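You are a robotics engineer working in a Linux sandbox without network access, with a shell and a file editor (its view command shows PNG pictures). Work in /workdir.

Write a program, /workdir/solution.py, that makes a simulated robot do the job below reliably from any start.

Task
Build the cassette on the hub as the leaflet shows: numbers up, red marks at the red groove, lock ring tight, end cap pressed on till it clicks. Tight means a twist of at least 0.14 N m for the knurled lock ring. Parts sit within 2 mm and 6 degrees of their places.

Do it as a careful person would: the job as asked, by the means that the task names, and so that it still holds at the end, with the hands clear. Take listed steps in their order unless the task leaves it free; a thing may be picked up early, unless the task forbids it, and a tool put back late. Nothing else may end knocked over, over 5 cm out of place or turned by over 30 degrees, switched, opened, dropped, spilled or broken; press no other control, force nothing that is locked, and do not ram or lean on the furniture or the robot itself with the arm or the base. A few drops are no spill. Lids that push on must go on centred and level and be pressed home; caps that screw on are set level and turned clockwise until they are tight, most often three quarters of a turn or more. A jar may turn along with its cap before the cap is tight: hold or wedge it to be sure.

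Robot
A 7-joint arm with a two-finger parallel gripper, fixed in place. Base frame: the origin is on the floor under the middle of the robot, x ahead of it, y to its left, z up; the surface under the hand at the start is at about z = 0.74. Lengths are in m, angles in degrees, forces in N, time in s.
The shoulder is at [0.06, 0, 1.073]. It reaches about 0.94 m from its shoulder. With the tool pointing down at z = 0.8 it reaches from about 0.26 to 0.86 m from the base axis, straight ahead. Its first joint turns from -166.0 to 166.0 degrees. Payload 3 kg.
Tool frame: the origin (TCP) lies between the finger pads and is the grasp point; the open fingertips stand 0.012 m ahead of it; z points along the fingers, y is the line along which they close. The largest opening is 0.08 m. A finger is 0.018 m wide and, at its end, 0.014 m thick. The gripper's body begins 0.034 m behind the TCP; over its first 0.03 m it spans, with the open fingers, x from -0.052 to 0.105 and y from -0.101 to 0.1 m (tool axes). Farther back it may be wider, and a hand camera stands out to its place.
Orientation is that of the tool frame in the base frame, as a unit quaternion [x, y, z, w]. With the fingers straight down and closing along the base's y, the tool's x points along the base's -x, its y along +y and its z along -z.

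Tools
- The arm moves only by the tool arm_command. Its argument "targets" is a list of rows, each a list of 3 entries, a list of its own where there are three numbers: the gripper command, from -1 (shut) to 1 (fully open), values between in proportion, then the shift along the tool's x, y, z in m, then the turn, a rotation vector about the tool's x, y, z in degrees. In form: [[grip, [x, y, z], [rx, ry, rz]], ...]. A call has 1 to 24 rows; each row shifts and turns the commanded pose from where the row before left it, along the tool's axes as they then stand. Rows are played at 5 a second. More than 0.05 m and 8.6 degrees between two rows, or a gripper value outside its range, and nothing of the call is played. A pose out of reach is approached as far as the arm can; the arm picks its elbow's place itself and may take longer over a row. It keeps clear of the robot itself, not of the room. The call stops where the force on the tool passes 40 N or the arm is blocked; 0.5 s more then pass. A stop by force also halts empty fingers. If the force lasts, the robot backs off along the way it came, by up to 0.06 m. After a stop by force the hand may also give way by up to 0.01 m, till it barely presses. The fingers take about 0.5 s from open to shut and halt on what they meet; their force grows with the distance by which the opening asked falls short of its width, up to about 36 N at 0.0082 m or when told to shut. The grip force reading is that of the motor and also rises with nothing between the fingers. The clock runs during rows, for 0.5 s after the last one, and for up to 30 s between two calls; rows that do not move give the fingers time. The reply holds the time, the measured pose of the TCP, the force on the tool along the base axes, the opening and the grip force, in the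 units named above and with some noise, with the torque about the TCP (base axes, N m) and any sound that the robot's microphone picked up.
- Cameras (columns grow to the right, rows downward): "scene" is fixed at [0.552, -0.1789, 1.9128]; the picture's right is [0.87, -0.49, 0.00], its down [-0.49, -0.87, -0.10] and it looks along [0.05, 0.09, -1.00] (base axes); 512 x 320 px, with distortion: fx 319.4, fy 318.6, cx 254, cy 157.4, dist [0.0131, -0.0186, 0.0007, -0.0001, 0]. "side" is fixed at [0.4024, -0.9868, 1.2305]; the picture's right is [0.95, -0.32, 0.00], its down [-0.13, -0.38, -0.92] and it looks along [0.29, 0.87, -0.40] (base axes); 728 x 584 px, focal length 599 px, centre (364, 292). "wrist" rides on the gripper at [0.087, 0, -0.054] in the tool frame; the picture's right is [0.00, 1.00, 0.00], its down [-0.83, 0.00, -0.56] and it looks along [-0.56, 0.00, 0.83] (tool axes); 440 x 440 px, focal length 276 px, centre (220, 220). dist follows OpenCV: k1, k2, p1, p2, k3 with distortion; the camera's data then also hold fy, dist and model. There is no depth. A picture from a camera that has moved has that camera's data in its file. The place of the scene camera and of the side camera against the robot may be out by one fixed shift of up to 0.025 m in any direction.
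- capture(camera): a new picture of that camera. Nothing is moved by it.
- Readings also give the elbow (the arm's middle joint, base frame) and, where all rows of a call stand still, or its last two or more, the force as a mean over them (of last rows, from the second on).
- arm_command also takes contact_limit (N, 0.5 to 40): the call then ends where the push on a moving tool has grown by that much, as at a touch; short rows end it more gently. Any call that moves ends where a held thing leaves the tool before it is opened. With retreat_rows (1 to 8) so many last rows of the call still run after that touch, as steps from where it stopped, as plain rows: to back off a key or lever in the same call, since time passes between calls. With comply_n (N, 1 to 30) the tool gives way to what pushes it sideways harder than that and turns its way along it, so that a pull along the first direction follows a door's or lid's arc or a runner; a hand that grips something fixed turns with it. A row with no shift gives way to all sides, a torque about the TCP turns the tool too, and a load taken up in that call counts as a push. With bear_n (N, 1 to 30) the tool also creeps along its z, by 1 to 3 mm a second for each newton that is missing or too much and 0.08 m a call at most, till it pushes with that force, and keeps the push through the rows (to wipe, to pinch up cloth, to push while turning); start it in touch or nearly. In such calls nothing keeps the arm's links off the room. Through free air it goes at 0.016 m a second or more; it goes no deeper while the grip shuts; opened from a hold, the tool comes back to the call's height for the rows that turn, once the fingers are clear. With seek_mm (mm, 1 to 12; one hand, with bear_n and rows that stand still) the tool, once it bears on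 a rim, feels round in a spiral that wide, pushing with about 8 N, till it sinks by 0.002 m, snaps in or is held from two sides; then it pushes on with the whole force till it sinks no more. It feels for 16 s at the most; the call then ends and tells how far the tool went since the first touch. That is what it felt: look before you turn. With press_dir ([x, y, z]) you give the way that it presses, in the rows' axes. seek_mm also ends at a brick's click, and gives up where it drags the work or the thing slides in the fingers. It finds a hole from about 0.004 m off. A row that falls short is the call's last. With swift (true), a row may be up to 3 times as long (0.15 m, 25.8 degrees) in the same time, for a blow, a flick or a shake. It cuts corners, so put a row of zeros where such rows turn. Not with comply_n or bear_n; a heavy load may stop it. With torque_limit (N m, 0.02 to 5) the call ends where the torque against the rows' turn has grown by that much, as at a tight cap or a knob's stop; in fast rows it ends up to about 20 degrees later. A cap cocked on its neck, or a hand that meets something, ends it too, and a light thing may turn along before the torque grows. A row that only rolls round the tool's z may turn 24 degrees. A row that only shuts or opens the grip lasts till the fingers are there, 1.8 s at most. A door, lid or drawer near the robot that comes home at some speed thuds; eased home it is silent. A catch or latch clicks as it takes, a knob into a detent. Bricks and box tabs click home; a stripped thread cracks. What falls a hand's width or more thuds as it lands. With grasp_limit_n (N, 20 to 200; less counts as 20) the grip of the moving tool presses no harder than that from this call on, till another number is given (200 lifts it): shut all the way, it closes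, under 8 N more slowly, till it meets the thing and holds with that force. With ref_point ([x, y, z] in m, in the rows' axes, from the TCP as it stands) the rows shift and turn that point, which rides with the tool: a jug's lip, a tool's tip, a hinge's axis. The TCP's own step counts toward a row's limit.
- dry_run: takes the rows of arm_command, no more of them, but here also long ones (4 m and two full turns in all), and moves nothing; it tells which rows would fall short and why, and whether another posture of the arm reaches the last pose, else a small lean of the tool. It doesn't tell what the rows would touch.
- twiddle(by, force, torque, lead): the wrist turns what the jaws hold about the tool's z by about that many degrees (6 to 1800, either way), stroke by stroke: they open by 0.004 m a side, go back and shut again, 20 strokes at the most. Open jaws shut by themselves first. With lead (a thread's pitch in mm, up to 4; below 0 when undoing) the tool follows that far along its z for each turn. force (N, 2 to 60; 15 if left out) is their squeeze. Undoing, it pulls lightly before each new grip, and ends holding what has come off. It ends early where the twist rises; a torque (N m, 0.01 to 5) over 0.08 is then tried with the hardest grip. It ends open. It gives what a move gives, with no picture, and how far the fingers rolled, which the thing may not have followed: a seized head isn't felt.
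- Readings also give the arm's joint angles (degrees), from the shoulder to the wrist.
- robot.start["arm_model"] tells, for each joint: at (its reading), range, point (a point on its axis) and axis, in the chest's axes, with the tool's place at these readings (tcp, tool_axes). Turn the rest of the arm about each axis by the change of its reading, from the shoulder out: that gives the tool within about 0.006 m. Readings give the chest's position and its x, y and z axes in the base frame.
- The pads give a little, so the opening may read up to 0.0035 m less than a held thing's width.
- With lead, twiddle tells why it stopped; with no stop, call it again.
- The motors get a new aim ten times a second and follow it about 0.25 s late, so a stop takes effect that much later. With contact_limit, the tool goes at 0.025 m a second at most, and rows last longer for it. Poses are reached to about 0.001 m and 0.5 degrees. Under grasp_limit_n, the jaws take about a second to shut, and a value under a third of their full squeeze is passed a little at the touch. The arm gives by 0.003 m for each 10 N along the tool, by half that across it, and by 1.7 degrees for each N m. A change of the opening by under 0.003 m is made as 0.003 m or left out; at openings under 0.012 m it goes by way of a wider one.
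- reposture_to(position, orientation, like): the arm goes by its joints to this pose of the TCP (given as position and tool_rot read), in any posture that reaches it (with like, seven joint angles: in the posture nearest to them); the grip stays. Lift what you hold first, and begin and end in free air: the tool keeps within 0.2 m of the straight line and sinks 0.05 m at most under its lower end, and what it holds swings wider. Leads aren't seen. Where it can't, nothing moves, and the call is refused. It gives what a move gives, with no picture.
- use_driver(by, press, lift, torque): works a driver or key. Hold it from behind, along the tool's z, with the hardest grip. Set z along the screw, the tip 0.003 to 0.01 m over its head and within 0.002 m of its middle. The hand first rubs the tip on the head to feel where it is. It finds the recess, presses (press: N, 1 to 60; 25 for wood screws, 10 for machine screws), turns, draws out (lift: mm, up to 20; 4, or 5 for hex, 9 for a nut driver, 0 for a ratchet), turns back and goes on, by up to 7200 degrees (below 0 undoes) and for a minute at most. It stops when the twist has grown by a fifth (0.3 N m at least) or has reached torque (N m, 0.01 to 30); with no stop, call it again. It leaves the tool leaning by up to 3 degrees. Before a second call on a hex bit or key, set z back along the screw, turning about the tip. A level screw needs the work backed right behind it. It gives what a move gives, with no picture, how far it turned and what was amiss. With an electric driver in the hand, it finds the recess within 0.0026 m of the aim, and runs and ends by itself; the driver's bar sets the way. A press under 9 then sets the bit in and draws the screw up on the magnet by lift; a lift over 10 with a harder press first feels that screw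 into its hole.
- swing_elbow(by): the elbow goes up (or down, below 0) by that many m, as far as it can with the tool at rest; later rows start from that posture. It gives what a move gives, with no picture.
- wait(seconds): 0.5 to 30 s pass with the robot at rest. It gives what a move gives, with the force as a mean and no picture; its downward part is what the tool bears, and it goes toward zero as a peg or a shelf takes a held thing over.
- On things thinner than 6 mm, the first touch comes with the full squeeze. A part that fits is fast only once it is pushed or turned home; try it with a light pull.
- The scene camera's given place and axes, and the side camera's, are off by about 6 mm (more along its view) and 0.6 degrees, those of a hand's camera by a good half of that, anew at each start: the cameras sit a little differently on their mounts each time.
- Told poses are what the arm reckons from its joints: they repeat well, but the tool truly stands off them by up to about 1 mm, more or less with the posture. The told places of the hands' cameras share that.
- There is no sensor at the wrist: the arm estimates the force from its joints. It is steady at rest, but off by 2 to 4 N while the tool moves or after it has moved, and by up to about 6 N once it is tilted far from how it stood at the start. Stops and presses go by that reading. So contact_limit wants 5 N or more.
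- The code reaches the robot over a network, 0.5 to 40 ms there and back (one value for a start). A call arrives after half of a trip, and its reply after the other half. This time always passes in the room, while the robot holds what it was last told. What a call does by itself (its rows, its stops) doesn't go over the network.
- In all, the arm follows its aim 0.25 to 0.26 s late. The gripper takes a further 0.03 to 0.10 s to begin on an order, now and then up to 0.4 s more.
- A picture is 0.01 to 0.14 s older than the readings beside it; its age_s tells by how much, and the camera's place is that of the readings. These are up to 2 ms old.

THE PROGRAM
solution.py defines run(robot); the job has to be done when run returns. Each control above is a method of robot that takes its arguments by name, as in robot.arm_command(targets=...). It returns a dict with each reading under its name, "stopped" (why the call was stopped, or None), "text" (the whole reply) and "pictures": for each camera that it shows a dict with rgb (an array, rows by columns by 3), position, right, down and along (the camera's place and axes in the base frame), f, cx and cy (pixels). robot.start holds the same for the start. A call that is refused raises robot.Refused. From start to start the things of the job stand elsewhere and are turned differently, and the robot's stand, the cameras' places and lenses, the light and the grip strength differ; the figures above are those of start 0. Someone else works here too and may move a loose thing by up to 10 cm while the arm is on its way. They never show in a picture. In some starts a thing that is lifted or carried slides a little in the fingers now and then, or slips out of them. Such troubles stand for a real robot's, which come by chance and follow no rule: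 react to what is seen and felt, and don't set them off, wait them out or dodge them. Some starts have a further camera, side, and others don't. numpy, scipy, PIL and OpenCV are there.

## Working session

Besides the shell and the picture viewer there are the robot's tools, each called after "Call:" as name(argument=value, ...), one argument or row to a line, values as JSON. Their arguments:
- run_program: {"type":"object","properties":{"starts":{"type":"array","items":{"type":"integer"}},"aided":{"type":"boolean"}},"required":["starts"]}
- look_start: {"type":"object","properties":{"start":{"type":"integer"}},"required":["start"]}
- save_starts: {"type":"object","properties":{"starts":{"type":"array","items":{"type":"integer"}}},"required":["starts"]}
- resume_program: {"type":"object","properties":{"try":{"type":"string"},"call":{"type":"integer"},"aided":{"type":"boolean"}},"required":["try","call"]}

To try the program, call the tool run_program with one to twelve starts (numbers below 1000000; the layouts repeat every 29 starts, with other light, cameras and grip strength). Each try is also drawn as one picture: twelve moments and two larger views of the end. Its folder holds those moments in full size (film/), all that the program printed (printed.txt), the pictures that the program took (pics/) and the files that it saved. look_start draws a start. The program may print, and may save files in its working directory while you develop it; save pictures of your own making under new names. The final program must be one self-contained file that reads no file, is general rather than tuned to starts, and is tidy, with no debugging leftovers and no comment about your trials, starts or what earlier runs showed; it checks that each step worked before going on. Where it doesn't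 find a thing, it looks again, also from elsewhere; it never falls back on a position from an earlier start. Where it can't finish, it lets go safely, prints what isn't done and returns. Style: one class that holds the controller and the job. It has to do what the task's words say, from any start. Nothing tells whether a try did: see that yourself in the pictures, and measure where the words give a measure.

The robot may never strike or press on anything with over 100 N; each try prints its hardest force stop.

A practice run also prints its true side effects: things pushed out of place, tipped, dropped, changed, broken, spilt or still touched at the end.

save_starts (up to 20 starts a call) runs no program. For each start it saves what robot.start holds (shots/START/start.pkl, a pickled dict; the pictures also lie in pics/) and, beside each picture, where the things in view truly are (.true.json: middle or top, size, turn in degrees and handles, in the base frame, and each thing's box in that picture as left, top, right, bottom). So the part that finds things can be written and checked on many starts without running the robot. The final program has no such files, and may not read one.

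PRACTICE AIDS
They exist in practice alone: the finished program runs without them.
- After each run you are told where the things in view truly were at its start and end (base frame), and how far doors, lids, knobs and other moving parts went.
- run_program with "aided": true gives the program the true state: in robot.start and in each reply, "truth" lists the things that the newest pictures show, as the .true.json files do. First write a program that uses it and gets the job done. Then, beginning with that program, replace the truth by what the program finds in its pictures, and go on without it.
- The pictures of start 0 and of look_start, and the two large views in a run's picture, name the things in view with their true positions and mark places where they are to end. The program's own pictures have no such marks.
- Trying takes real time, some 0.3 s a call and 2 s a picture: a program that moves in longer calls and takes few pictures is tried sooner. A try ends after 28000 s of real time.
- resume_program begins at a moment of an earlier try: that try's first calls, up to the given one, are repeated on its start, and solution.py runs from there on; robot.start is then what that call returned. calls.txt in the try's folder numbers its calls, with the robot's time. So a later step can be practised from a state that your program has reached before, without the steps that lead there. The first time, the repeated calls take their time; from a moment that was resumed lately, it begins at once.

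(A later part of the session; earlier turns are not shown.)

```bash
cd /workdir; d=$(ls -d runs/* | tail -1); sed 's/\[[-0-9., ]*\]$//' $d/printed.txt | cut -c1-600
```

```text
go t 2.2 [0.6932, 0.2684, 0.9709] err [ 0.2 -0.6  0.9] 0.11 F [-0.8, -1.1, 1.4] T [0.25, -0.34, 0.08] op 0.0799 0.1 
go t 3.0 [0.6935, 0.2694, 0.9694] err [ 0.5  0.4 -0.6] 0.04 F [-0.7, -0.9, 0.9] T [0.19, -0.32, 0.14] op 0.0799 0.1 
grip t 3.7 [0.6935, 0.2694, 0.9694]  F [-0.7, -1.0, 0.9] T [0.2, -0.31, 0.13] op 0.063 0.0 
go t 5.2 [0.6929, 0.2696, 0.7983] err [-0.1  0.6  0.3] 0.12 F [-0.7, -0.4, 1.4] T [0.18, -0.19, 0.04] op 0.063 0.0 
fit [0.695  0.2689 0.766 ] 175.7 0.29
go t 6.1 [0.6951, 0.2686, 0.7854] err [ 0.1 -0.3  0.4] 0.33 F [-0.1, 0.0, 1.5] T [0.08, -0.13, 0.01] op 0.063 0.1 
STOP stopped in row 1: the force on the tool changed by as much as was asked; the commanded pose now lies on the row's line, as far along as the tool got
go t 7.3 [0.6955, 0.2687, 0.7791] err [ 0.5 -0.2  6.1] 0.40 F [-0.1, 0.6, 1.3] T [0.05, 0.01, 0.0] op 0.063 0.1 
grip t 8.3 [0.6956, 0.269, 0.7809]  F [0.7, -0.5, 0.8] T [0.25, -0.02, 0.03] op 0.0059 0.0 
go t 9.5 [0.6949, 0.2685, 0.7926] err [-0.1 -0.4 -0.4] 0.16 F [-0.6, -0.4, 1.3] T [0.14, -0.16, -0.06] op 0.0 28.4 
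go t 10.9 [0.6948, 0.2687, 0.8696] err [-0.2 -0.2 -0.4] 0.21 F [-1.1, -2.1, -1.6] T [0.47, -0.22, 0.2] op 0.0 28.8 
go t 12.0 [0.6956, 0.2695, 0.9703] err [0.8 0.8 0.3] 0.20 F [-0.4, -0.1, 1.2] T [0.21, -0.12, -0.02] op 0.0 27.6 
go t 15.2 [0.6013, -0.1005, 0.971] err [ 0.  -0.5  1. ] 0.18 F [-0.2, 1.3, 0.8] T [0.04, -0.1, 0.08] op 0.0 27.6 
in hand shift [-0.17 -0.06  0.72] turn [2.46 0.31 0.53] 0.14
go t 16.6 [0.6019, -0.0988, 0.9172] err [0.5 0.6 7.5] 0.25 F [-6.4, -1.7, 17.8] T [0.32, -0.03, 0.11] op 0.0 28.0 
go t 17.4 [0.6019, -0.0988, 0.9171] err [0.5 0.6 8.4] 0.31 F [-10.9, 2.0, 36.3] T [0.32, 0.06, 0.21] op 0.0 28.5 
STOP stopped in row 3: the force on the tool passed its limit at 43 N (the readings are from after the stop); the commanded pose is now the measured one
go t 18.4 [0.6023, -0.098, 0.9172] err [ 0.9  1.4 21.5] 0.16 F [-4.3, 3.5, 7.6] T [0.23, -0.1, 0.18] op 0.0005 1.5 
part z 
grip t 20.9 [0.6022, -0.0979, 0.9172]  F [-1.4, -1.3, 1.1] T [0.23, -0.17, 0.16] op 0.0632 0.0 
['chest position: [-0.0001, -0.0001, 1.0731]', 'chest axes: [[1.0, 0.0, 0.0], [0.0, 1.0, 0.0], [0.0, 0.0, 1.0]]', 'stops so far: 2, the hardest at 43 N']
go t 21.9 [0.6017, -0.1004, 0.9388] err [ 0.3 -1.  -1.2] 0.16 F [-0.4, 0.7, 0.4] T [0.0, -0.08, -0.04] op 0.0632 0.0 

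go t 24.3 [0.5857, 0.1986, 0.9705] err [-0.3  0.6  0.5] 0.00 F [-1.7, -1.2, 0.7] T [0.26, -0.13, 0.2] op 0.0632 0.0 
go t 25.0 [0.5868, 0.1976, 0.9707] err [ 0.8 -0.4  0.7] 0.43 F [-0.4, -0.9, 0.5] T [0.16, -0.14, 0.07] op 0.0632 0.1 
grip t 26.0 [0.5868, 0.1976, 0.9707]  F [-0.5, -0.8, 0.5] T [0.15, -0.15, 0.07] op 0.05 0.0 
go t 27.5 [0.5849, 0.1992, 0.7983] err [-1.1  1.2 -0.7] 0.38 F [-0.6, 1.2, 1.4] T [0.13, -0.18, 0.1] op 0.05 0.0 
fit [0.5873 0.1982 0.766 ] 200.3 0.87
go t 28.4 [0.5872, 0.1977, 0.7861] err [-0.1 -0.5  0.1] 0.58 F [-0.6, 0.2, -0.1] T [0.24, -0.08, 0.05] op 0.05 0.1 
go t 29.4 [0.5872, 0.1984, 0.7741] err [-0.1  0.2  0.1] 0.38 F [-0.3, -0.5, 0.5] T [0.25, -0.08, 0.09] op 0.05 0.2 
grip t 30.8 [0.587, 0.1986, 0.7742]  F [-0.8, -0.6, 0.6] T [0.28, -0.15, 0.07] op 0.0416 35.9 
go t 32.2 [0.5877, 0.1978, 0.7944] err [ 0.4 -0.4  0.4] 0.49 F [-0.9, 0.0, -0.3] T [0.31, -0.25, 0.09] op 0.0416 35.6 
go t 33.5 [0.5861, 0.1984, 0.8689] err [-1.2  0.2 -1.1] 0.26 F [-1.0, 0.2, 0.2] T [0.11, -0.22, 0.13] op 0.0416 36.0 
go t 34.7 [0.5859, 0.1981, 0.9706] err [-0.2 -0.3  0.6] 0.00 F [-0.3, 0.4, -0.3] T [0.04, -0.14, 0.03] op 0.0416 36.1 
go t 37.2 [0.6006, -0.0995, 0.9689] err [ 0.2  0.3 -1.1] 0.26 F [-0.6, -0.1, 1.1] T [0.24, -0.08, 0.04] op 0.0416 36.1 
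in hand shift [0.49 0.39 0.02] turn [-0.01 -0.27  0.01] 0.86
go t 38.7 [0.6009, -0.1004, 0.9037] err [ 0.9 -0.2  0. ] 0.46 F [-0.6, -0.8, 0.5] T [0.24, -0.1, 0.07] op 0.0416 36.2 
go t 39.4 [0.6001, -0.1, 0.9029] err [0.1 0.2 0.2] 0.54 F [-0.5, -1.2, 1.0] T [0.27, -0.07, 0.02] op 0.0416 35.6 
go t 41.4 [0.6, -0.1004, 0.8907] err [ 0.  -0.2  1. ] 0.56 F [2.0, -1.9, 2.4] T [0.25, -0.21, 0.17] op 0.0416 36.2 
part z 
grip t 42.8 [0.5992, -0.1002, 0.8896]  F [-1.2, -0.5, 1.3] T [0.31, -0.22, 0.14] op 0.0497 0.0 
['chest position: [-0.0001, -0.0001, 1.0731]', 'chest axes: [[1.0, 0.0, 0.0], [0.0, 1.0, 0.0], [0.0, 0.0, 1.0]]', 'stops so far: 2, the hardest at 43 N']
go t 44.0 [0.6007, -0.1, 0.94] err [0.7 0.2 0. ] 0.41 F [-0.3, -1.1, -1.3] T [0.19, -0.15, 0.03] op 0.0497 0.1 
[('gold shim', [0.6, -0.101, 0.853], -100.0, 0, [0.852, 0.854])]
go t 46.1 [0.6455, -0.3036, 0.9712] err [-1.3 -1.   1.2] 0.16 F [0.0, -1.5, 1.1] T [0.24, -0.07, 0.07] op 0.0497 0.0 
go t 47.2 [0.6466, -0.302, 0.9699] err [-0.2  0.6 -0.1] 0.59 F [-0.4, -1.4, 1.1] T [0.37, -0.23, 0.1] op 0.0497 0.1 
grip t 48.2 [0.6465, -0.3022, 0.9707]  F [0.1, -0.1, 0.1] T [0.19, -0.11, 0.09] op 0.0126 0.0 
go t 49.7 [0.6479, -0.3027, 0.7978] err [ 1.1 -0.1 -0.2] 0.26 F [0.2, -0.4, 1.0] T [0.16, -0.03, 0.06] op 0.0126 0.1 
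fit [ 0.6835 -0.314   0.766 ] 162.0 0.55
go t 50.6 [0.648, -0.302, 0.7848] err [-0.3  0.6 -0.2] 0.24 F [-0.1, -1.0, 1.4] T [0.26, -0.09, 0.16] op 0.0126 0.0 
go t 51.7 [0.6485, -0.3028, 0.7731] err [ 0.2 -0.2  0.1] 0.24 F [-1.8, -1.4, 0.9] T [0.31, -0.25, 0.13] op 0.0126 0.1 
grip t 53.0 [0.6482, -0.3027, 0.7728]  F [-0.8, 0.0, -0.5] T [0.23, -0.14, 0.15] op 0.0061 35.9 
go t 54.6 [0.6483, -0.303, 0.793] err [-0.  -0.4 -0. ] 0.33 F [-0.9, -0.4, -0.9] T [0.22, -0.06, -0.01] op 0.0061 36.1 
go t 56.0 [0.6478, -0.3019, 0.8698] err [-0.5  0.7 -0.2] 0.35 F [-1.1, -0.9, -0.5] T [0.26, -0.28, 0.11] op 0.0061 36.1 
go t 57.1 [0.6485, -0.3017, 0.9701] err [0.7 0.2 0.1] 0.11 F [-0.7, -1.4, 0.2] T [0.28, -0.12, -0.01] op 0.0061 35.9 
go t 59.3 [0.5645, -0.1, 0.9691] err [ 0.9  0.3 -0.9] 0.52 F [0.5, -1.2, 0.4] T [0.42, 0.05, 0.11] op 0.0061 36.6 
in hand shift [-1.43  0.07  0.02] turn [ 0.2  -0.38  0.15] 0.34
go t 60.7 [0.5655, -0.1001, 0.9029] err [0.4 0.2 0.4] 0.57 F [-0.4, -0.9, 0.2] T [0.28, -0.14, 0.05] op 0.0061 36.0 
go t 61.5 [0.5654, -0.1004, 0.9016] err [ 0.3 -0.1  0.1] 0.26 F [-1.0, -1.6, 0.9] T [0.36, -0.16, 0.15] op 0.0061 35.6 
STOP stopped in row 5: the force on the tool changed by as much as was asked; the commanded pose now lies on the row's line, as far along as the tool got
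go t 63.1 [0.5652, -0.101, 0.8968] err [ 0.1 -0.7  8.3] 0.32 F [0.4, -0.3, -0.4] T [0.23, -0.2, 0.13] op 0.0061 35.7 
part z 
grip t 64.5 [0.5653, -0.101, 0.8968]  F [0.2, -0.5, 0.5] T [0.31, -0.11, 0.17] op 0.0131 0.1 
['chest position: [-0.0001, -0.0001, 1.0731]', 'chest axes: [[1.0, 0.0, 0.0], [0.0, 1.0, 0.0], [0.0, 0.0, 1.0]]', 'stops so far: 2, the hardest at 43 N']
go t 65.8 [0.5645, -0.1001, 0.9408] err [-0.6  0.2  0.8] 0.42 F [0.0, -1.1, 0.9] T [0.23, -0.19, 0.09] op 0.0131 0.0 
[('gold shim', [0.6, -0.101, 0.853], -100.0, 0, [0.852, 0.854]), ('thirty-two tooth sprocket', [0.6, -0.101, 0.89], -91.0, 4, [0.882, 0.898])]
go t 68.0 [0.4712, -0.3906, 0.9699] err [ 1.2 -0.6 -0.1] 0.26 F [-0.5, 0.7, 0.7] T [0.25, -0.12, 0.1] op 0.0131 0.1 
go t 68.8 [0.4702, -0.3898, 0.9698] err [ 0.2  0.2 -0.2] 0.43 F [-1.4, 0.2, 0.2] T [0.32, -0.28, 0.08] op 0.0131 0.1 
grip t 69.7 [0.4703, -0.3898, 0.9697]  F [-1.3, 0.3, 0.0] T [0.31, -0.27, 0.08] op 0.05 0.1 
go t 71.3 [0.4693, -0.3896, 0.7993] err [-0.7  0.4  0.3] 0.38 F [-0.7, -1.1, 0.6] T [0.25, -0.24, 0.08] op 0.05 0.1 
fit [ 0.4696 -0.3881  0.766 ] 184.9 0.87
go t 72.3 [0.47, -0.3878, 0.7856] err [ 0.4  0.3 -0.4] 0.34 F [0.3, -0.9, 1.8] T [0.19, -0.17, 0.13] op 0.05 0.1 
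go t 73.3 [0.4694, -0.3883, 0.7743] err [-0.2 -0.2  0.3] 0.28 F [-0.3, -1.1, 1.2] T [0.14, -0.11, 0.12] op 0.05 0.1 
grip t 75.2 [0.4693, -0.3881, 0.7745]  F [-0.4, -0.8, 0.2] T [0.14, -0.15, 0.1] op 0.0414 36.2 
go t 76.6 [0.47, -0.388, 0.7939] err [ 0.4  0.1 -0.1] 0.34 F [-1.6, 0.7, 0.7] T [0.0, -0.19, 0.01] op 0.0414 36.0 
go t 77.9 [0.4688, -0.3876, 0.8701] err [-0.8  0.5  0.1] 0.26 F [-1.4, -1.4, -0.3] T [0.31, -0.24, -0.05] op 0.0414 35.5 
go t 79.2 [0.4699, -0.3878, 0.9703] err [ 1.1 -0.2  0.3] 0.00 F [-1.2, -1.3, 0.0] T [0.22, -0.15, 0.09] op 0.0414 35.9 
go t 82.0 [0.6, -0.1001, 0.9698] err [-0.4  0.1 -0.2] 0.23 F [-0.7, -1.5, 1.0] T [0.41, -0.19, 0.12] op 0.0414 36.1 
in hand shift [ 0.36 -0.47  0.23] turn [ 0.24 -0.13  0.  ] 0.87
go t 83.4 [0.5997, -0.0999, 0.9039] err [-0.4 -0.2  0.1] 0.11 F [-1.1, -0.4, 4.3] T [0.37, -0.28, 0.13] op 0.0414 36.3 
go t 84.2 [0.5997, -0.0998, 0.9039] err [-0.4 -0.1  1.1] 0.22 F [-1.0, -0.2, 4.4] T [0.37, -0.27, 0.13] op 0.0414 36.6 
STOP stopped in row 2: the force on the tool changed by as much as was asked; the commanded pose now lies on the row's line, as far along as the tool got
go t 85.2 [0.6001, -0.1, 0.9042] err [-0.  -0.3 14.4] 0.15 F [-1.2, 0.0, 1.6] T [0.28, -0.3, 0.18] op 0.0414 35.9 
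part z 
grip t 86.6 [0.6, -0.1001, 0.9034]  F [-1.7, -0.9, 0.3] T [0.36, -0.39, 0.17] op 0.0504 0.1 
['chest position: [-0.0001, -0.0001, 1.0731]', 'chest axes: [[1.0, 0.0, 0.0], [0.0, 1.0, 0.0], [0.0, 0.0, 1.0]]', 'stops so far: 2, the hardest at 43 N']
go t 87.6 [0.6001, -0.0996, 0.9405] err [-0.   0.1  0.5] 0.15 F [-1.5, 0.0, -0.6] T [0.24, -0.2, -0.02] op 0.0504 0.1 
[('gold shim', [0.6, -0.101, 0.853], -100.0, 0, [0.852, 0.854]), ('thirty-two tooth sprocket', [0.599, -0.101, 0.89], -92.0, 8, [0.877, 0.903]), ('black spacer', [0.6, -0.101, 0.892], -74.0, 8, [0.887, 0.897])]
go t 90.3 [0.6887, 0.103, 0.9696] err [ 0.7 -1.  -0.4] 0.00 F [-0.5, 0.0, -0.5] T [0.2, -0.11, 0.06] op 0.0504 0.1 
go t 92.0 [0.6883, 0.1037, 0.9697] err [ 0.3 -0.3 -0.3] 0.18 F [-1.1, -0.1, -0.7] T [0.15, -0.27, -0.06] op 0.0504 0.0 
grip t 93.5 [0.6878, 0.1052, 0.9697]  F [-1.1, -1.1, -0.1] T [0.32, -0.33, 0.0] op 0.0504 0.0 
go t 95.1 [0.689, 0.1043, 0.7994] err [1.  0.3 1.4] 0.18 F [0.0, -1.3, 1.1] T [0.31, -0.04, 0.03] op 0.0504 0.1 
fit [0.6901 0.1046 0.766 ] 224.8 0.68
go t 96.0 [0.6895, 0.1041, 0.7844] err [-0.6 -0.5 -0.6] 0.44 F [-0.4, -0.2, 2.1] T [0.26, -0.06, 0.17] op 0.0504 0.0 
go t 97.0 [0.6897, 0.105, 0.7724] err [-0.4  0.4 -0.6] 0.19 F [-1.4, -0.2, 1.5] T [0.18, -0.24, 0.15] op 0.0504 0.0 
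grip t 98.3 [0.6897, 0.1047, 0.7723]  F [-1.8, -0.6, -0.2] T [0.17, -0.28, 0.14] op 0.043 35.5 
go t 99.9 [0.6907, 0.1042, 0.7938] err [ 0.6 -0.4  0.8] 0.30 F [-0.5, -0.5, -1.2] T [0.2, -0.15, -0.03] op 0.043 35.7 
go t 101.3 [0.6892, 0.1041, 0.8699] err [-0.9 -0.5 -0.1] 0.28 F [-1.5, -1.8, -0.3] T [0.38, -0.28, 0.01] op 0.043 36.1 
go t 102.4 [0.6894, 0.1039, 0.9697] err [ 0.2 -0.2 -0.3] 0.66 F [-0.4, -0.2, -1.4] T [0.15, -0.21, 0.02] op 0.043 35.7 
go t 104.6 [0.5992, -0.0997, 0.9709] err [-1.3  0.1  0.9] 0.63 F [0.3, -0.2, -0.1] T [0.3, -0.11, 0.15] op 0.043 36.1 
in hand shift [ 0.98  0.31 -0.06] turn [-0.05  0.17  0.49] 0.58
go t 106.0 [0.6003, -0.0994, 0.9046] err [0.8 0.7 2.7] 0.49 F [-0.5, -0.8, 6.7] T [0.09, -0.16, 0.17] op 0.043 35.8 
go t 106.8 [0.6004, -0.0994, 0.9044] err [0.9 0.7 3.5] 0.47 F [-0.6, 2.1, 13.6] T [0.2, -0.24, 0.16] op 0.043 36.4 
STOP stopped in row 3: the force on the tool changed by as much as was asked; the commanded pose now lies on the row's line, as far along as the tool got
go t 108.0 [0.6002, -0.1006, 0.9047] err [ 0.7 -0.5 16.8] 0.35 F [-1.0, -0.5, 3.1] T [0.17, -0.05, 0.14] op 0.043 35.8 
part z 
grip t 109.2 [0.5995, -0.1001, 0.9038]  F [0.4, -1.4, 0.6] T [0.19, 0.01, 0.11] op 0.052 0.1 
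['chest position: [-0.0001, -0.0001, 1.0731]', 'chest axes: [[1.0, 0.0, 0.0], [0.0, 1.0, 0.0], [0.0, 0.0, 1.0]]', 'stops so far: 2, the hardest at 43 N']
go t 110.2 [0.5992, -0.1, 0.9401] err [-0.3  0.1  0.1] 0.43 F [-0.5, -0.3, 0.6] T [0.17, -0.01, 0.0] op 0.052 0.2 
[('gold shim', [0.6, -0.101, 0.853], -100.0, 0, [0.852, 0.854]), ('thirty-two tooth sprocket', [0.599, -0.101, 0.89], -92.0, 6, [0.879, 0.901]), ('twenty-nine tooth sprocket', [0.6, -0.1, 0.894], -90.0, 6, [0.885, 0.904]), ('black spacer', [0.6, -0.101, 0.892], -73.0, 6, [0.888, 0.896])]
go t 112.1 [0.5022, 0.113, 0.9698] err [-1.6  0.8 -0.2] 0.16 F [-0.6, -0.3, 1.4] T [0.26, -0.23, 0.15] op 0.052 0.0 
go t 113.0 [0.5051, 0.1117, 0.9705] err [ 1.3 -0.5  0.5] 0.17 F [0.2, -1.3, 0.7] T [0.34, -0.02, 0.14] op 0.052 0.0 
grip t 114.0 [0.5048, 0.1113, 0.9704]  F [-0.4, -0.6, 0.8] T [0.27, -0.06, 0.14] op 0.0799 0.2 
go t 115.5 [0.5034, 0.1124, 0.7964] err [-0.4  0.2  0.4] 0.17 F [-1.4, 0.4, 1.2] T [0.08, -0.19, 0.14] op 0.0799 0.1 
fit [0.5443 0.1023 0.766 ] 149.8 0.86
go t 116.4 [0.5066, 0.1129, 0.7819] err [ 0.5  0.2 -1.1] 0.26 F [-0.9, -0.5, 1.1] T [0.12, -0.21, 0.14] op 0.0799 0.0 
go t 117.4 [0.5065, 0.1124, 0.7712] err [ 0.4 -0.3  0.2] 0.25 F [-0.4, -0.6, 0.6] T [0.2, -0.2, 0.16] op 0.0799 0.1 
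grip t 118.9 [0.5041, 0.1133, 0.7712]  F [-4.3, 0.7, 0.2] T [0.16, -0.13, 0.18] op 0.0 27.8 
go t 120.3 [0.5079, 0.1122, 0.7918] err [ 1.8 -0.5  0.8] 0.23 F [-0.6, 0.3, -0.7] T [0.11, -0.1, 0.03] op 0.0 28.2 
go t 121.7 [0.5057, 0.1129, 0.87] err [-0.4  0.2  0. ] 0.26 F [-0.8, 0.1, -0.2] T [0.1, -0.21, 0.04] op 0.0 28.4 
in hand shift [0.66 0.83 0.45] turn [ 1.27 -0.98 -0.19] 0.09
in hand shift [-2.65  0.22  0.39] turn [2.48 0.06 0.19] 0.12
go t 133.7 [0.5054, 0.113, 0.97] err [-0.6  0.2  0. ] 0.00 F [-0.6, -2.1, 0.0] T [0.37, -0.22, 0.11] op 0.0 28.0 
go t 135.9 [0.5599, -0.1121, 0.9702] err [-0.6 -1.2  0.2] 0.32 F [-0.3, 0.2, -0.1] T [-0.01, -0.09, 0.13] op 0.0 28.4 
in hand shift [-6.17 -1.77  1.83] turn [-2.15  1.27  1.11] 0.12
go t 137.3 [0.5667, -0.1087, 0.8999] err [ 0.3 -0.1  2.1] 0.56 F [-4.2, -0.9, 4.6] T [0.39, -0.23, 0.2] op 0.0 27.8 
go t 138.1 [0.5669, -0.1085, 0.899] err [0.5 0.1 2.2] 0.57 F [-3.0, -1.6, 8.4] T [0.48, -0.13, 0.2] op 0.0 27.9 
STOP stopped in row 3: the force on the tool changed by as much as was asked; the commanded pose now lies on the row's line, as far along as the tool got
go t 139.3 [0.5669, -0.1083, 0.8981] err [ 0.5  0.3 14.3] 0.57 F [-1.0, -1.1, 0.7] T [0.41, -0.08, 0.12] op 0.0 28.3 
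part z 
grip t 140.9 [0.5668, -0.1081, 0.8985]  F [-0.2, -0.7, -0.4] T [0.31, -0.06, 0.13] op 0.0799 0.0 
['chest position: [-0.0001, -0.0001, 1.0731]', 'chest axes: [[1.0, 0.0, 0.0], [0.0, 1.0, 0.0], [0.0, 0.0, 1.0]]', 'stops so far: 2, the hardest at 43 N']
go t 142.3 [0.5664, -0.1088, 0.9391] err [-0.  -0.2 -0.9] 0.28 F [-0.3, -1.0, -0.7] T [0.3, -0.12, 0.07] op 0.0799 0.1 
[('gold shim', [0.6, -0.101, 0.853], -100.0, 0, [0.852, 0.854]), ('thirty-two tooth sprocket', [0.599, -0.101, 0.891], -91.0, 24, [0.856, 0.926]), ('twenty-nine tooth sprocket', [0.594, -0.106, 0.893], -88.0, 24, [0.862, 0.924]), ('black spacer', [0.593, -0.105, 0.89], -79.0, 24, [0.88, 0.901])]
go t 145.2 [0.6005, -0.515, 0.9692] err [-0.1 -0.6 -0.8] 0.23 F [0.1, -0.4, 1.4] T [0.29, 0.0, 0.05] op 0.0799 0.1 
go t 146.5 [0.6001, -0.5146, 0.9695] err [-0.5 -0.2 -0.5] 0.42 F [0.3, -1.2, 0.7] T [0.3, -0.15, 0.07] op 0.0799 0.0 
grip t 147.3 [0.6001, -0.5146, 0.9693]  F [0.3, -1.3, 1.1] T [0.31, -0.14, 0.08] op 0.0799 0.0 
go t 148.8 [0.6008, -0.5151, 0.7971] err [ 0.2 -0.7  1.1] 0.12 F [-1.0, -1.2, 1.0] T [0.27, -0.17, 0.07] op 0.0799 0.2 
fit [ 0.6251 -0.5195  0.766 ] 257.0 0.87
go t 149.7 [0.5995, -0.514, 0.7825] err [-1.2 -0.1 -0.5] 0.11 F [-1.2, -0.4, 0.9] T [0.2, -0.22, 0.05] op 0.0799 0.0 
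go t 150.7 [0.6014, -0.5131, 0.77] err [ 0.7  0.8 -1. ] 0.16 F [-0.3, -0.6, 0.4] T [0.21, -0.06, 0.0] op 0.0799 0.1 
grip t 152.0 [0.6009, -0.5133, 0.7702]  F [-0.8, -0.1, 0.3] T [0.23, -0.01, 0.02] op 0.0752 35.7 
go t 153.7 [0.6016, -0.5139, 0.7907] err [ 0.9  0.  -0.3] 0.20 F [-1.0, -0.9, -0.6] T [0.13, -0.14, 0.0] op 0.0725 35.7 
go t 155.2 [0.6, -0.514, 0.8708] err [-0.7 -0.1  0.8] 0.47 F [-1.7, -0.6, -0.5] T [0.24, -0.17, 0.06] op 0.0725 34.9 
in hand shift [ 1.8  -0.81 -2.19] turn [1.65 1.21 0.68] 0.27
in hand shift [ 1.63 -0.57 -0.32] turn [-3.38  0.11  0.27] 0.24
go t 167.4 [0.6001, -0.5136, 0.9704] err [0.2 0.5 0.4] 0.11 F [-0.5, 1.0, 0.2] T [0.07, -0.2, 0.08] op 0.0725 35.6 
go t 170.9 [0.5999, -0.0758, 0.9693] err [-1.4 -0.6 -0.7] 0.37 F [-1.2, -1.0, -0.4] T [0.37, -0.31, 0.05] op 0.0725 35.7 
in hand shift [ 0.73  2.12 -0.25] turn [ 3.11 -2.49  1.47] 0.25
STOP stopped in row 4: the held thing left the tool; the commanded pose is now the measured one
go t 172.6 [0.6022, -0.0773, 0.9071] err [ 0.8 -0.1  8.4] 0.68 F [-1.3, -1.1, 0.7] T [0.19, -0.25, 0.04] op 0.0 26.6 
go t 173.3 [0.6017, -0.077, 0.9022] err [0.3 0.2 4.5] 0.39 F [-5.3, -0.5, 11.0] T [0.14, -0.26, 0.1] op 0.0 27.0 
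STOP stopped in row 3: the force on the tool changed by as much as was asked; the commanded pose now lies on the row's line, as far along as the tool got
go t 174.5 [0.6016, -0.0769, 0.9023] err [ 0.2  0.3 17.6] 0.23 F [-2.1, -0.5, 2.9] T [0.21, -0.23, 0.1] op 0.0 26.6 
part z 
grip t 176.1 [0.6009, -0.0771, 0.9022]  F [-1.7, -1.8, 0.9] T [0.28, -0.1, 0.04] op 0.0797 0.0 
['chest position: [-0.0001, -0.0001, 1.0731]', 'chest axes: [[1.0, 0.0, 0.0], [0.0, 1.0, 0.0], [0.0, 0.0, 1.0]]', 'stops so far: 2, the hardest at 43 N']
go t 177.1 [0.6017, -0.0769, 0.9394] err [ 0.3  0.3 -0.6] 0.15 F [-1.0, -1.6, -0.6] T [0.35, -0.17, -0.13] op 0.0799 0.1 
[('gold shim', [0.6, -0.101, 0.853], -100.0, 0, [0.852, 0.854]), ('thirty-two tooth sprocket', [0.6, -0.095, 0.888], -101.0, 29, [0.85, 0.926]), ('twenty-nine tooth sprocket', [0.604, -0.094, 0.892], -111.0, 27, [0.858, 0.927]), ('black spacer', [0.601, -0.092, 0.888], -93.0, 29, [0.877, 0.9])]
```

```bash
cd /workdir; ls; cat base2.py; cat util.py
```

```text
ba0.py
ba1.py
ba2.py
base.py
base2.py
cal0.npy
cal0_0.npy
cal0_1.npy
fit0.py
hub0.py
pics
runs
shots
solution.py
start0
tmp
util.py
import numpy as np, pickle, cv2
from scipy.optimize import least_squares
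from scipy.spatial.transform import Rotation as Rot
MOUNT_P=np.array([0.0866,0,-0.0542]); MOUNT_R=np.array([[0,1,0],[-0.8268,0,-0.5624],[-0.5624,0,0.8268]]).T
class View:
    def __init__(s,c,pose=None):
        s.rgb=c['rgb']; M=np.array([c['right'],c['down'],c['along']]).T
        u,_,v=np.linalg.svd(M); s.M0=u@v; s.p0=np.array(c['position']); s.f=c['f']; s.c=np.array([c['cx'],c['cy']])
        if pose is not None: s.p1=np.array(pose['position'])+s.M0@MOUNT_R.T@MOUNT_P
        s.img=cv2.GaussianBlur(np.sqrt(s.rgb.astype(np.float32)),(0,0),0.7)
        s.cal(np.zeros(6))
    def cal(s,x,mix=0):
        p0=s.p0 if mix==0 else s.p0+mix*(s.p1-s.p0)
        s.p=p0+s.M0@x[:3]; s.M=s.M0@Rot.from_rotvec(x[3:6]).as_matrix(); return s
    def proj(s,P):
        q=(P-s.p)@s.M; return q[...,:2]/q[...,2:]*s.f+s.c
    def sample(s,uv):
        sh=uv.shape[:-1]; uv=uv.reshape(-1,sh[-1],2).astype(np.float32)
        return cv2.remap(s.img,uv[...,0],uv[...,1],cv2.INTER_CUBIC,borderMode=cv2.BORDER_REPLICATE).reshape(*sh,3)
    def edges(s,P,T,w):
        uv=s.proj(P); t=s.proj(P+T*1e-4)-uv; t/=np.linalg.norm(t,axis=1,keepdims=True)+1e-12; n=np.stack([t[:,1],-t[:,0]],1)
        d=np.arange(-w-1,w+1.01,0.5)
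        pr=s.sample(uv[:,None]+n[:,None]*d[None,:,None])
        g=np.linalg.norm(pr[:,2:]-pr[:,:-2],axis=2); d=d[1:-1]
        pk=(g[:,1:-1]>=g[:,2:])&(g[:,1:-1]>g[:,:-2])
        sc=g[:,1:-1]*pk*np.exp(-0.5*(d[1:-1]/w)**2); k=sc.argmax(1)+1; i=np.arange(len(k))
        a,b,c=g[i,k-1],g[i,k],g[i,k+1]
        off=d[k]+0.25*(a-c)/np.minimum(a-2*b+c,-1e-6)
        ok=(sc.max(1)>0.3)&(uv.min(1)>4)&(uv.max(1)<435)&~((uv[:,1]>300)&(abs(uv[:,0]-215)>95))
        return uv+n*np.where(ok,off,0)[:,None],n,ok*np.minimum(b/1.0,1)
def circle(r,z,n=60):
    a=np.linspace(0,2*np.pi,n,endpoint=False); return np.stack([r*np.cos(a),r*np.sin(a),0*a+z],1),np.stack([-np.sin(a),np.cos(a),0*a],1)
def rz(a): c,s=np.cos(a),np.sin(a); return np.array([[c,-s,0],[s,c,0],[0,0,1]])
def sprocket(N,tip=2.1,h=5.6,w1=1.85,w2=3.35,win=9.7,hub=21.9,sp=3.8):
    pr=6.35/np.sin(np.pi/N); R=pr+tip; P=[];T=[]
    for i in range(N):
        M=rz(np.pi/2+2*np.pi*i/N)
        p=[[R,0,0],[R-1,w1,0],[R-1,-w1,0],[R-4,w2,0],[R-4,-w2,0]]; t=[[0,1,0],[-.91,.41,0],[.91,.41,0],[-.9,.44,0],[.9,.44,0]]
        P+=list(np.array(p)@M.T);T+=list(np.array(t)@M.T)
        M=rz(np.pi/2+2*np.pi*(i+.5)/N); P.append(M@[R-h,0,0]);T.append(M@[0,1,0])
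    W=pr-win
    if N>=18:
        for i in range(6):
            M=rz(np.pi*i/3)
            for r in np.linspace(23.5,W-2,int((W-22)/4)+1):
                for sg in (1,-1): P.append(M@[r,sg*sp,0]);T.append(M@[-sg,0,0])
            for r,aa in ((hub,[22,30,38]),(W,np.linspace(14,46,6))):
                for a in aa:
                    Q=M@rz(np.radians(a)); P.append(Q@[r,0,0]);T.append(Q@[0,1,0])
    return np.array(P)*1e-3,np.array(T,float)
DOWN=Rot.from_quat([0,1,0,0])
def ori(yaw=0,pitch=0,roll=0):
    return Rot.from_euler('z',yaw,degrees=True)*DOWN*Rot.from_euler('y',pitch,degrees=True)*Rot.from_euler('x',roll,degrees=True)
class B:
    def __init__(s,robot):
        s.r=robot; s.take(robot.start); s.g=1.0; s.n=0
    def take(s,rep):
        s.rep=rep; s.p=np.array(rep['position']); s.R=Rot.from_quat(rep['tool_rot']); return rep
    def rows(s,p,R,step=0.04,ang=8.0,g=None):
        g=s.g if g is None else g
        d=np.array(p)-s.p; rv=(s.R.inv()*R).as_rotvec(degrees=True)
        n=int(max(1,np.ceil(np.linalg.norm(d)/step),np.ceil(np.linalg.norm(rv)/ang)))
        out=[];Rc=s.R
        for i in range(n):
            out.append([g,Rc.inv().apply(d/n).tolist(),(rv/n).tolist()]); Rc=Rc*Rot.from_rotvec(rv/n,degrees=True)
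        return out
    def go(s,p,R,step=0.04,ang=8.0,**k):
        while True:
            rows=s.rows(p,R,step,ang)
            rep=s.take(s.r.arm_command(targets=rows[:24],**k))
            if rep['stopped']: print('STOP',rep['stopped'])
            if len(rows)<=24 or rep['stopped']: break
        s.log('go',p,R)
        return rep
    def log(s,tag,p=None,R=None):
        r=s.rep
        e='' if p is None else 'err %s %.2f'%(np.round((s.p-p)*1000,1),np.degrees((s.R.inv()*R).magnitude()))
        print(tag,'t',r['clock'],r['position'],e,'F',r['ft_force'],'T',r['ft_torque'],'op',r['opening'],r['finger_force'],r['joint angles'])
    def grip(s,w,n=4,**k):
        s.g=float(np.clip(w/0.04-1,-1,1))
        s.take(s.r.arm_command(targets=[[s.g,[0,0,0],[0,0,0]]]*n,**k)); s.log('grip')
    def cap(s,name,cam='wrist'):
        rep=s.r.capture(camera=cam)
        rep['pose']={k:s.rep[k] for k in ('position','tool_rot','opening','joint angles')}
        pickle.dump(rep,open(f'c{s.n:03d}_{name}.pkl','wb')); s.n+=1
        return rep
    def look(s,target,yaw,pitch,dist):
        R=ori(yaw,pitch)
        cam=np.array(target)-R.apply([-0.5624,0,0.8268])*dist
        return s.go(cam-R.apply([0.087,0,-0.054]),R)
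    CAL=np.array([0.00215,-0.0026,0.0008,*np.radians([-0.46,0.2,-0.1])])
    def view(s,name):
        return View(s.cap(name)['pictures']['wrist']).cal(s.CAL)
    def fk(s,q):
        m=s.model; R=np.eye(3); t=np.zeros(3); ax=[];pt=[]
        for a,p,q0,qi in zip(np.array(m['axis']),np.array(m['point']),m['at'],q):
            a=a/np.linalg.norm(a); ax.append(R@a); pt.append(R@p+t)
            Q=Rot.from_rotvec(a*np.radians(qi-q0)).as_matrix(); t=t+R@(p-Q@p); R=R@Q
        P=R@np.array(m['tcp'])+t; ax=np.array(ax)
        return P+[0,0,1.073],R@np.array(m['tool_axes']).T,np.vstack([np.cross(ax,P-np.array(pt)).T,ax.T])
    def ik(s,p,R):
        az=np.degrees(np.arctan2(p[1],p[0]-0.06)); x=R.apply([-1,0,0]); yaw=(np.degrees(np.arctan2(x[1],x[0]))-az+135)%360-135
        q=np.array([az,25,0,105,0,50,-yaw])
        for i in range(60):
            P,M,J=s.fk(q); e=np.r_[p-P,Rot.from_matrix(R.as_matrix()@M.T).as_rotvec()]
            J[:,2]=0; dq=np.degrees(J.T@np.linalg.solve(J@J.T+1e-4*np.eye(6),e)); q=q+dq*min(1,15/abs(dq).max())
        return q,np.linalg.norm(e)
    def rep_to(s,p,R):
        q,e=s.ik(np.array(p),R)
        s.take(s.r.reposture_to(position=list(map(float,p)),orientation=R.as_quat().tolist(),like=q.tolist())); s.log('repost %s %.4f'%(q.round(),e),np.array(p),R)
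    def move(s,p,R,step=0.04,**k):
        # from the commanded pose
        p=np.array(p,float)
        return s.go(p,R,step,**k)
    def fine(s,p,R,n=2):
        for i in range(n): s.go(np.array(p),R)
def fit_flat(v,model,x,free_z=False):
    P,T=model; x=np.array(x,float)
    def pts(x): M=rz(x[3]); return P@M.T+x[:3],T@M.T
    best=None
    for a in np.arange(-3,3.1,1.):
        for b in np.arange(-3,3.1,1.):
            y=x+[a*1e-3,b*1e-3,0,0]; sc=v.edges(*pts(y),1.5)[2].sum()
            if best is None or sc>best[0]: best=sc,y
    x=best[1]; z0=x[2]
    for w in (3,2,1.5):
        e=v.edges(*pts(x),w)
        x=least_squares(lambda x:np.r_[((v.proj(pts(x)[0])-e[0])*e[1]).sum(1)*e[2],(x[2]-z0)*(300 if free_z else 1e5)],x,loss='cauchy',f_scale=0.4,x_scale=[1e-3,1e-3,1e-3,0.02]).x
    print('fit',x[:3].round(4),np.degrees(x[3]).round(1),round(e[2].mean(),2))
    return x
def guard_model():
    P,T=circle(0.0705,0,48); P=list(P*1e3);T=list(T)
    for i in range(6):
        M=rz(np.pi*i/3)
        for r in np.linspace(30,49,5):
            for sg in (1,-1): P.append(M@[r,sg*6.2,0]);T.append(M@[-sg,0,0])
        for r,aa in ((28.3,[22,30,38]),(51.3,np.linspace(14,46,6))):
            for a in aa:
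                Q=M@rz(np.radians(a)); P.append(Q@[r,0,0]);T.append(Q@[0,1,0])
    return np.array(P)*1e-3,np.array(T,float)
def ring_model():
    a=circle(0.0215,0,48);b=circle(0.0178,0,48); return np.vstack([a[0],b[0]]),np.vstack([a[1],b[1]])
def model(n): return guard_model() if n=='guard' else ring_model() if n=='ring' else sprocket(n)
def fit6(v,model,R,p):
    P,T=model
    def pts(x): M=R@Rot.from_rotvec(x[3:]).as_matrix(); return P@M.T+p+x[:3],T@M.T
    x=np.zeros(6); best=None
    for a in np.radians(np.arange(-12,12.1,1.5)):
        y=np.r_[0,0,0,0,0,0]*1.; sc=v.edges(*pts(y),1.5)[2].sum()
        if best is None or sc>best[0]: best=sc,y
    for w in (5,4,3,2,1.5):
        e=v.edges(*pts(x),w)
        x=least_squares(lambda x:np.r_[((v.proj(pts(x)[0])-e[0])*e[1]).sum(1)*e[2],x[:3]*100,x[3:]*5],x,loss='cauchy',f_scale=0.4,x_scale=[1e-3]*3+[0.02]*3).x
    print('in hand shift',(x[:3]*1e3).round(2),'turn',np.degrees(R@x[3:]).round(2),round(e[2].mean(),2))
    return R@Rot.from_rotvec(x[3:]).as_matrix(),p+x[:3]
def pick(b,n,xy,yaw,off,tyaw,pitch,w,dz):
    # off: TCP in the part's frame; tyaw: tool yaw relative to the mark
    m=model(n); yaw=np.radians(yaw); R=ori(np.degrees(yaw)+tyaw,pitch)
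    p=np.r_[xy,0.766]+rz(yaw)@[*off,dz]
    b.go([p[0],p[1],0.97],b.R) ; b.go([p[0],p[1],0.97],R); b.grip(w,1); b.go(p+[0,0,0.025],R)
    x=fit_flat(b.view('hover%s'%n),m,[*xy,0.766,yaw])
    if n=='ring': x[3]=yaw
    R=ori(np.degrees(x[3])+tyaw,pitch); p=x[:3]+rz(x[3])@[*off,dz]
    b.go(p+[0,0,0.012],R); b.go(p,R,contact_limit=6)
    b.grip(0,3,grasp_limit_n=200); b.view('closed%s'%n)
    Rp=b.R.inv().as_matrix()@rz(x[3]); pp=b.R.inv().apply(x[:3]-b.p)
    b.go(p+[0,0,0.02],R,step=0.005); b.go([p[0],p[1],0.87],R,step=0.02)
    return m,Rp,pp
def inhand(b,m,Rp,pp,tag):
    v=b.view(tag); R,p=fit6(v,m,b.R.as_matrix()@Rp,b.p+b.R.apply(pp))
    return b.R.inv().as_matrix()@R,b.R.inv().apply(p-b.p)
HUB=np.array([0.6007,-0.1002,0.8895])
def place(b,m,Rp,pp,w,tag,yaw=180,depth=0.008,err=(0,0,0)):
    R=Rot.from_matrix(rz(np.radians(yaw+err[2]))@Rp.T); p=HUB-R.apply(pp)+[err[0],err[1],0]
    b.go([b.p[0],b.p[1],0.97],b.R); b.go([p[0],p[1],0.97],R,step=0.03)
    Rp,pp=inhand(b,m,Rp,pp,'above'+tag)
    R=Rot.from_matrix(rz(np.radians(yaw+err[2]))@Rp.T); p=HUB-R.apply(pp)+[err[0],err[1],0]
    b.go(p+[0,0,0.006],R,step=0.02); b.go(p+[0,0,0.005],R); b.view('low'+tag)
    b.go(p-[0,0,depth],R,step=0.002,contact_limit=5); print('part z',(b.p+b.R.apply(pp)).round(4)); b.view('in'+tag)
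    b.grip(w,3); print(b.rep['text'].split('\n')[-3:]); b.view('rel'+tag)
    b.go([p[0],p[1],0.94],R,step=0.02); b.view('after'+tag); b.cap('after'+tag,'side')
    print([(t['name'],t['centre'],t['yaw'],t['tilt'],t['foot_top_z']) for t in b.rep['truth'] if t['centre'][2]>0.8])
import pickle, json, numpy as np, cv2
def load(s): return pickle.load(open(f'/workdir/shots/{s}/start.pkl','rb'))
def save(name,rgb,scale=1,interp=cv2.INTER_CUBIC):
    if scale!=1: rgb=cv2.resize(rgb,None,fx=scale,fy=scale,interpolation=interp)
    cv2.imwrite(f'/workdir/tmp/{name}.png',rgb[...,::-1] if rgb.ndim==3 else rgb)
np.set_printoptions(precision=4,suppress=True,linewidth=200)
def ray(c,uv):
    uv=np.atleast_2d(np.array(uv,float))
    K=np.array([[c['f'],0,c['cx']],[0,c.get('fy',c['f']),c['cy']],[0,0,1]])
    n=cv2.undistortPoints(uv[:,None],K,np.array(c.get('dist',np.zeros(5)),float))[:,0]
    d=n[:,:1]*c['right']+n[:,1:]*c['down']+c['along']
    return d/np.linalg.norm(d,axis=1,keepdims=True)
def tri(obs):
    A=np.zeros((3,3));b=np.zeros(3)
    for c,uv in obs:
        d=ray(c,uv)[0];M=np.eye(3)-np.outer(d,d);A+=M;b+=M@c['position']
    return np.linalg.solve(A,b)
def onz(c,uv,z):
    d=ray(c,uv); return c['position']+d*((z-c['position'][2])/d[:,2])[:,None]
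def proj(c,P):
    P=np.asarray(P,float)-c['position']
    x=P@c['right'];y=P@c['down'];z=P@c['along']
    x=x/z;y=y/z
    if 'dist' in c:
        k1,k2,p1,p2,k3=c['dist'];r=x*x+y*y;q=1+k1*r+k2*r*r+k3*r**3
        x,y=x*q+2*p1*x*y+p2*(r+2*x*x),y*q+p1*(r+2*y*y)+2*p2*x*y
    return np.stack([c['f']*x+c['cx'],c.get('fy',c['f'])*y+c['cy']],-1)
def ortho(c,xy,z,half,res):
    n=int(round(2*half/res)); g=(np.arange(n)-(n-1)/2)*res
    X,Y=np.meshgrid(g,-g)
    uv=proj(c,np.stack([X+xy[0],Y+xy[1],np.full_like(X,z)],-1)).astype(np.float32)
    return cv2.remap(c['rgb'],uv[...,0],uv[...,1],cv2.INTER_CUBIC)
import glob
def caps(run):
    out={}
    for f in sorted(glob.glob(f'/workdir/runs/{run}/c[0-9]*.pkl')):
        d=pickle.load(open(f,'rb')); out[f.split('/')[-1][1:-4]]=list(d['pictures'].values())[0]
    return out
def sheet(name,ims,cols,scale=1,labels=None):
    ims=[cv2.resize(i,None,fx=scale,fy=scale,interpolation=cv2.INTER_CUBIC) if scale!=1 else i.copy() for i in ims]
    if labels:
        for i,l in zip(ims,labels): cv2.putText(i,str(l),(4,16),0,0.55,(255,255,0),1,cv2.LINE_AA)
    while len(ims)%cols: ims.append(np.zeros_like(ims[0]))
    save(name,np.vstack([np.hstack(ims[r:r+cols]) for r in range(0,len(ims),cols)]))
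```

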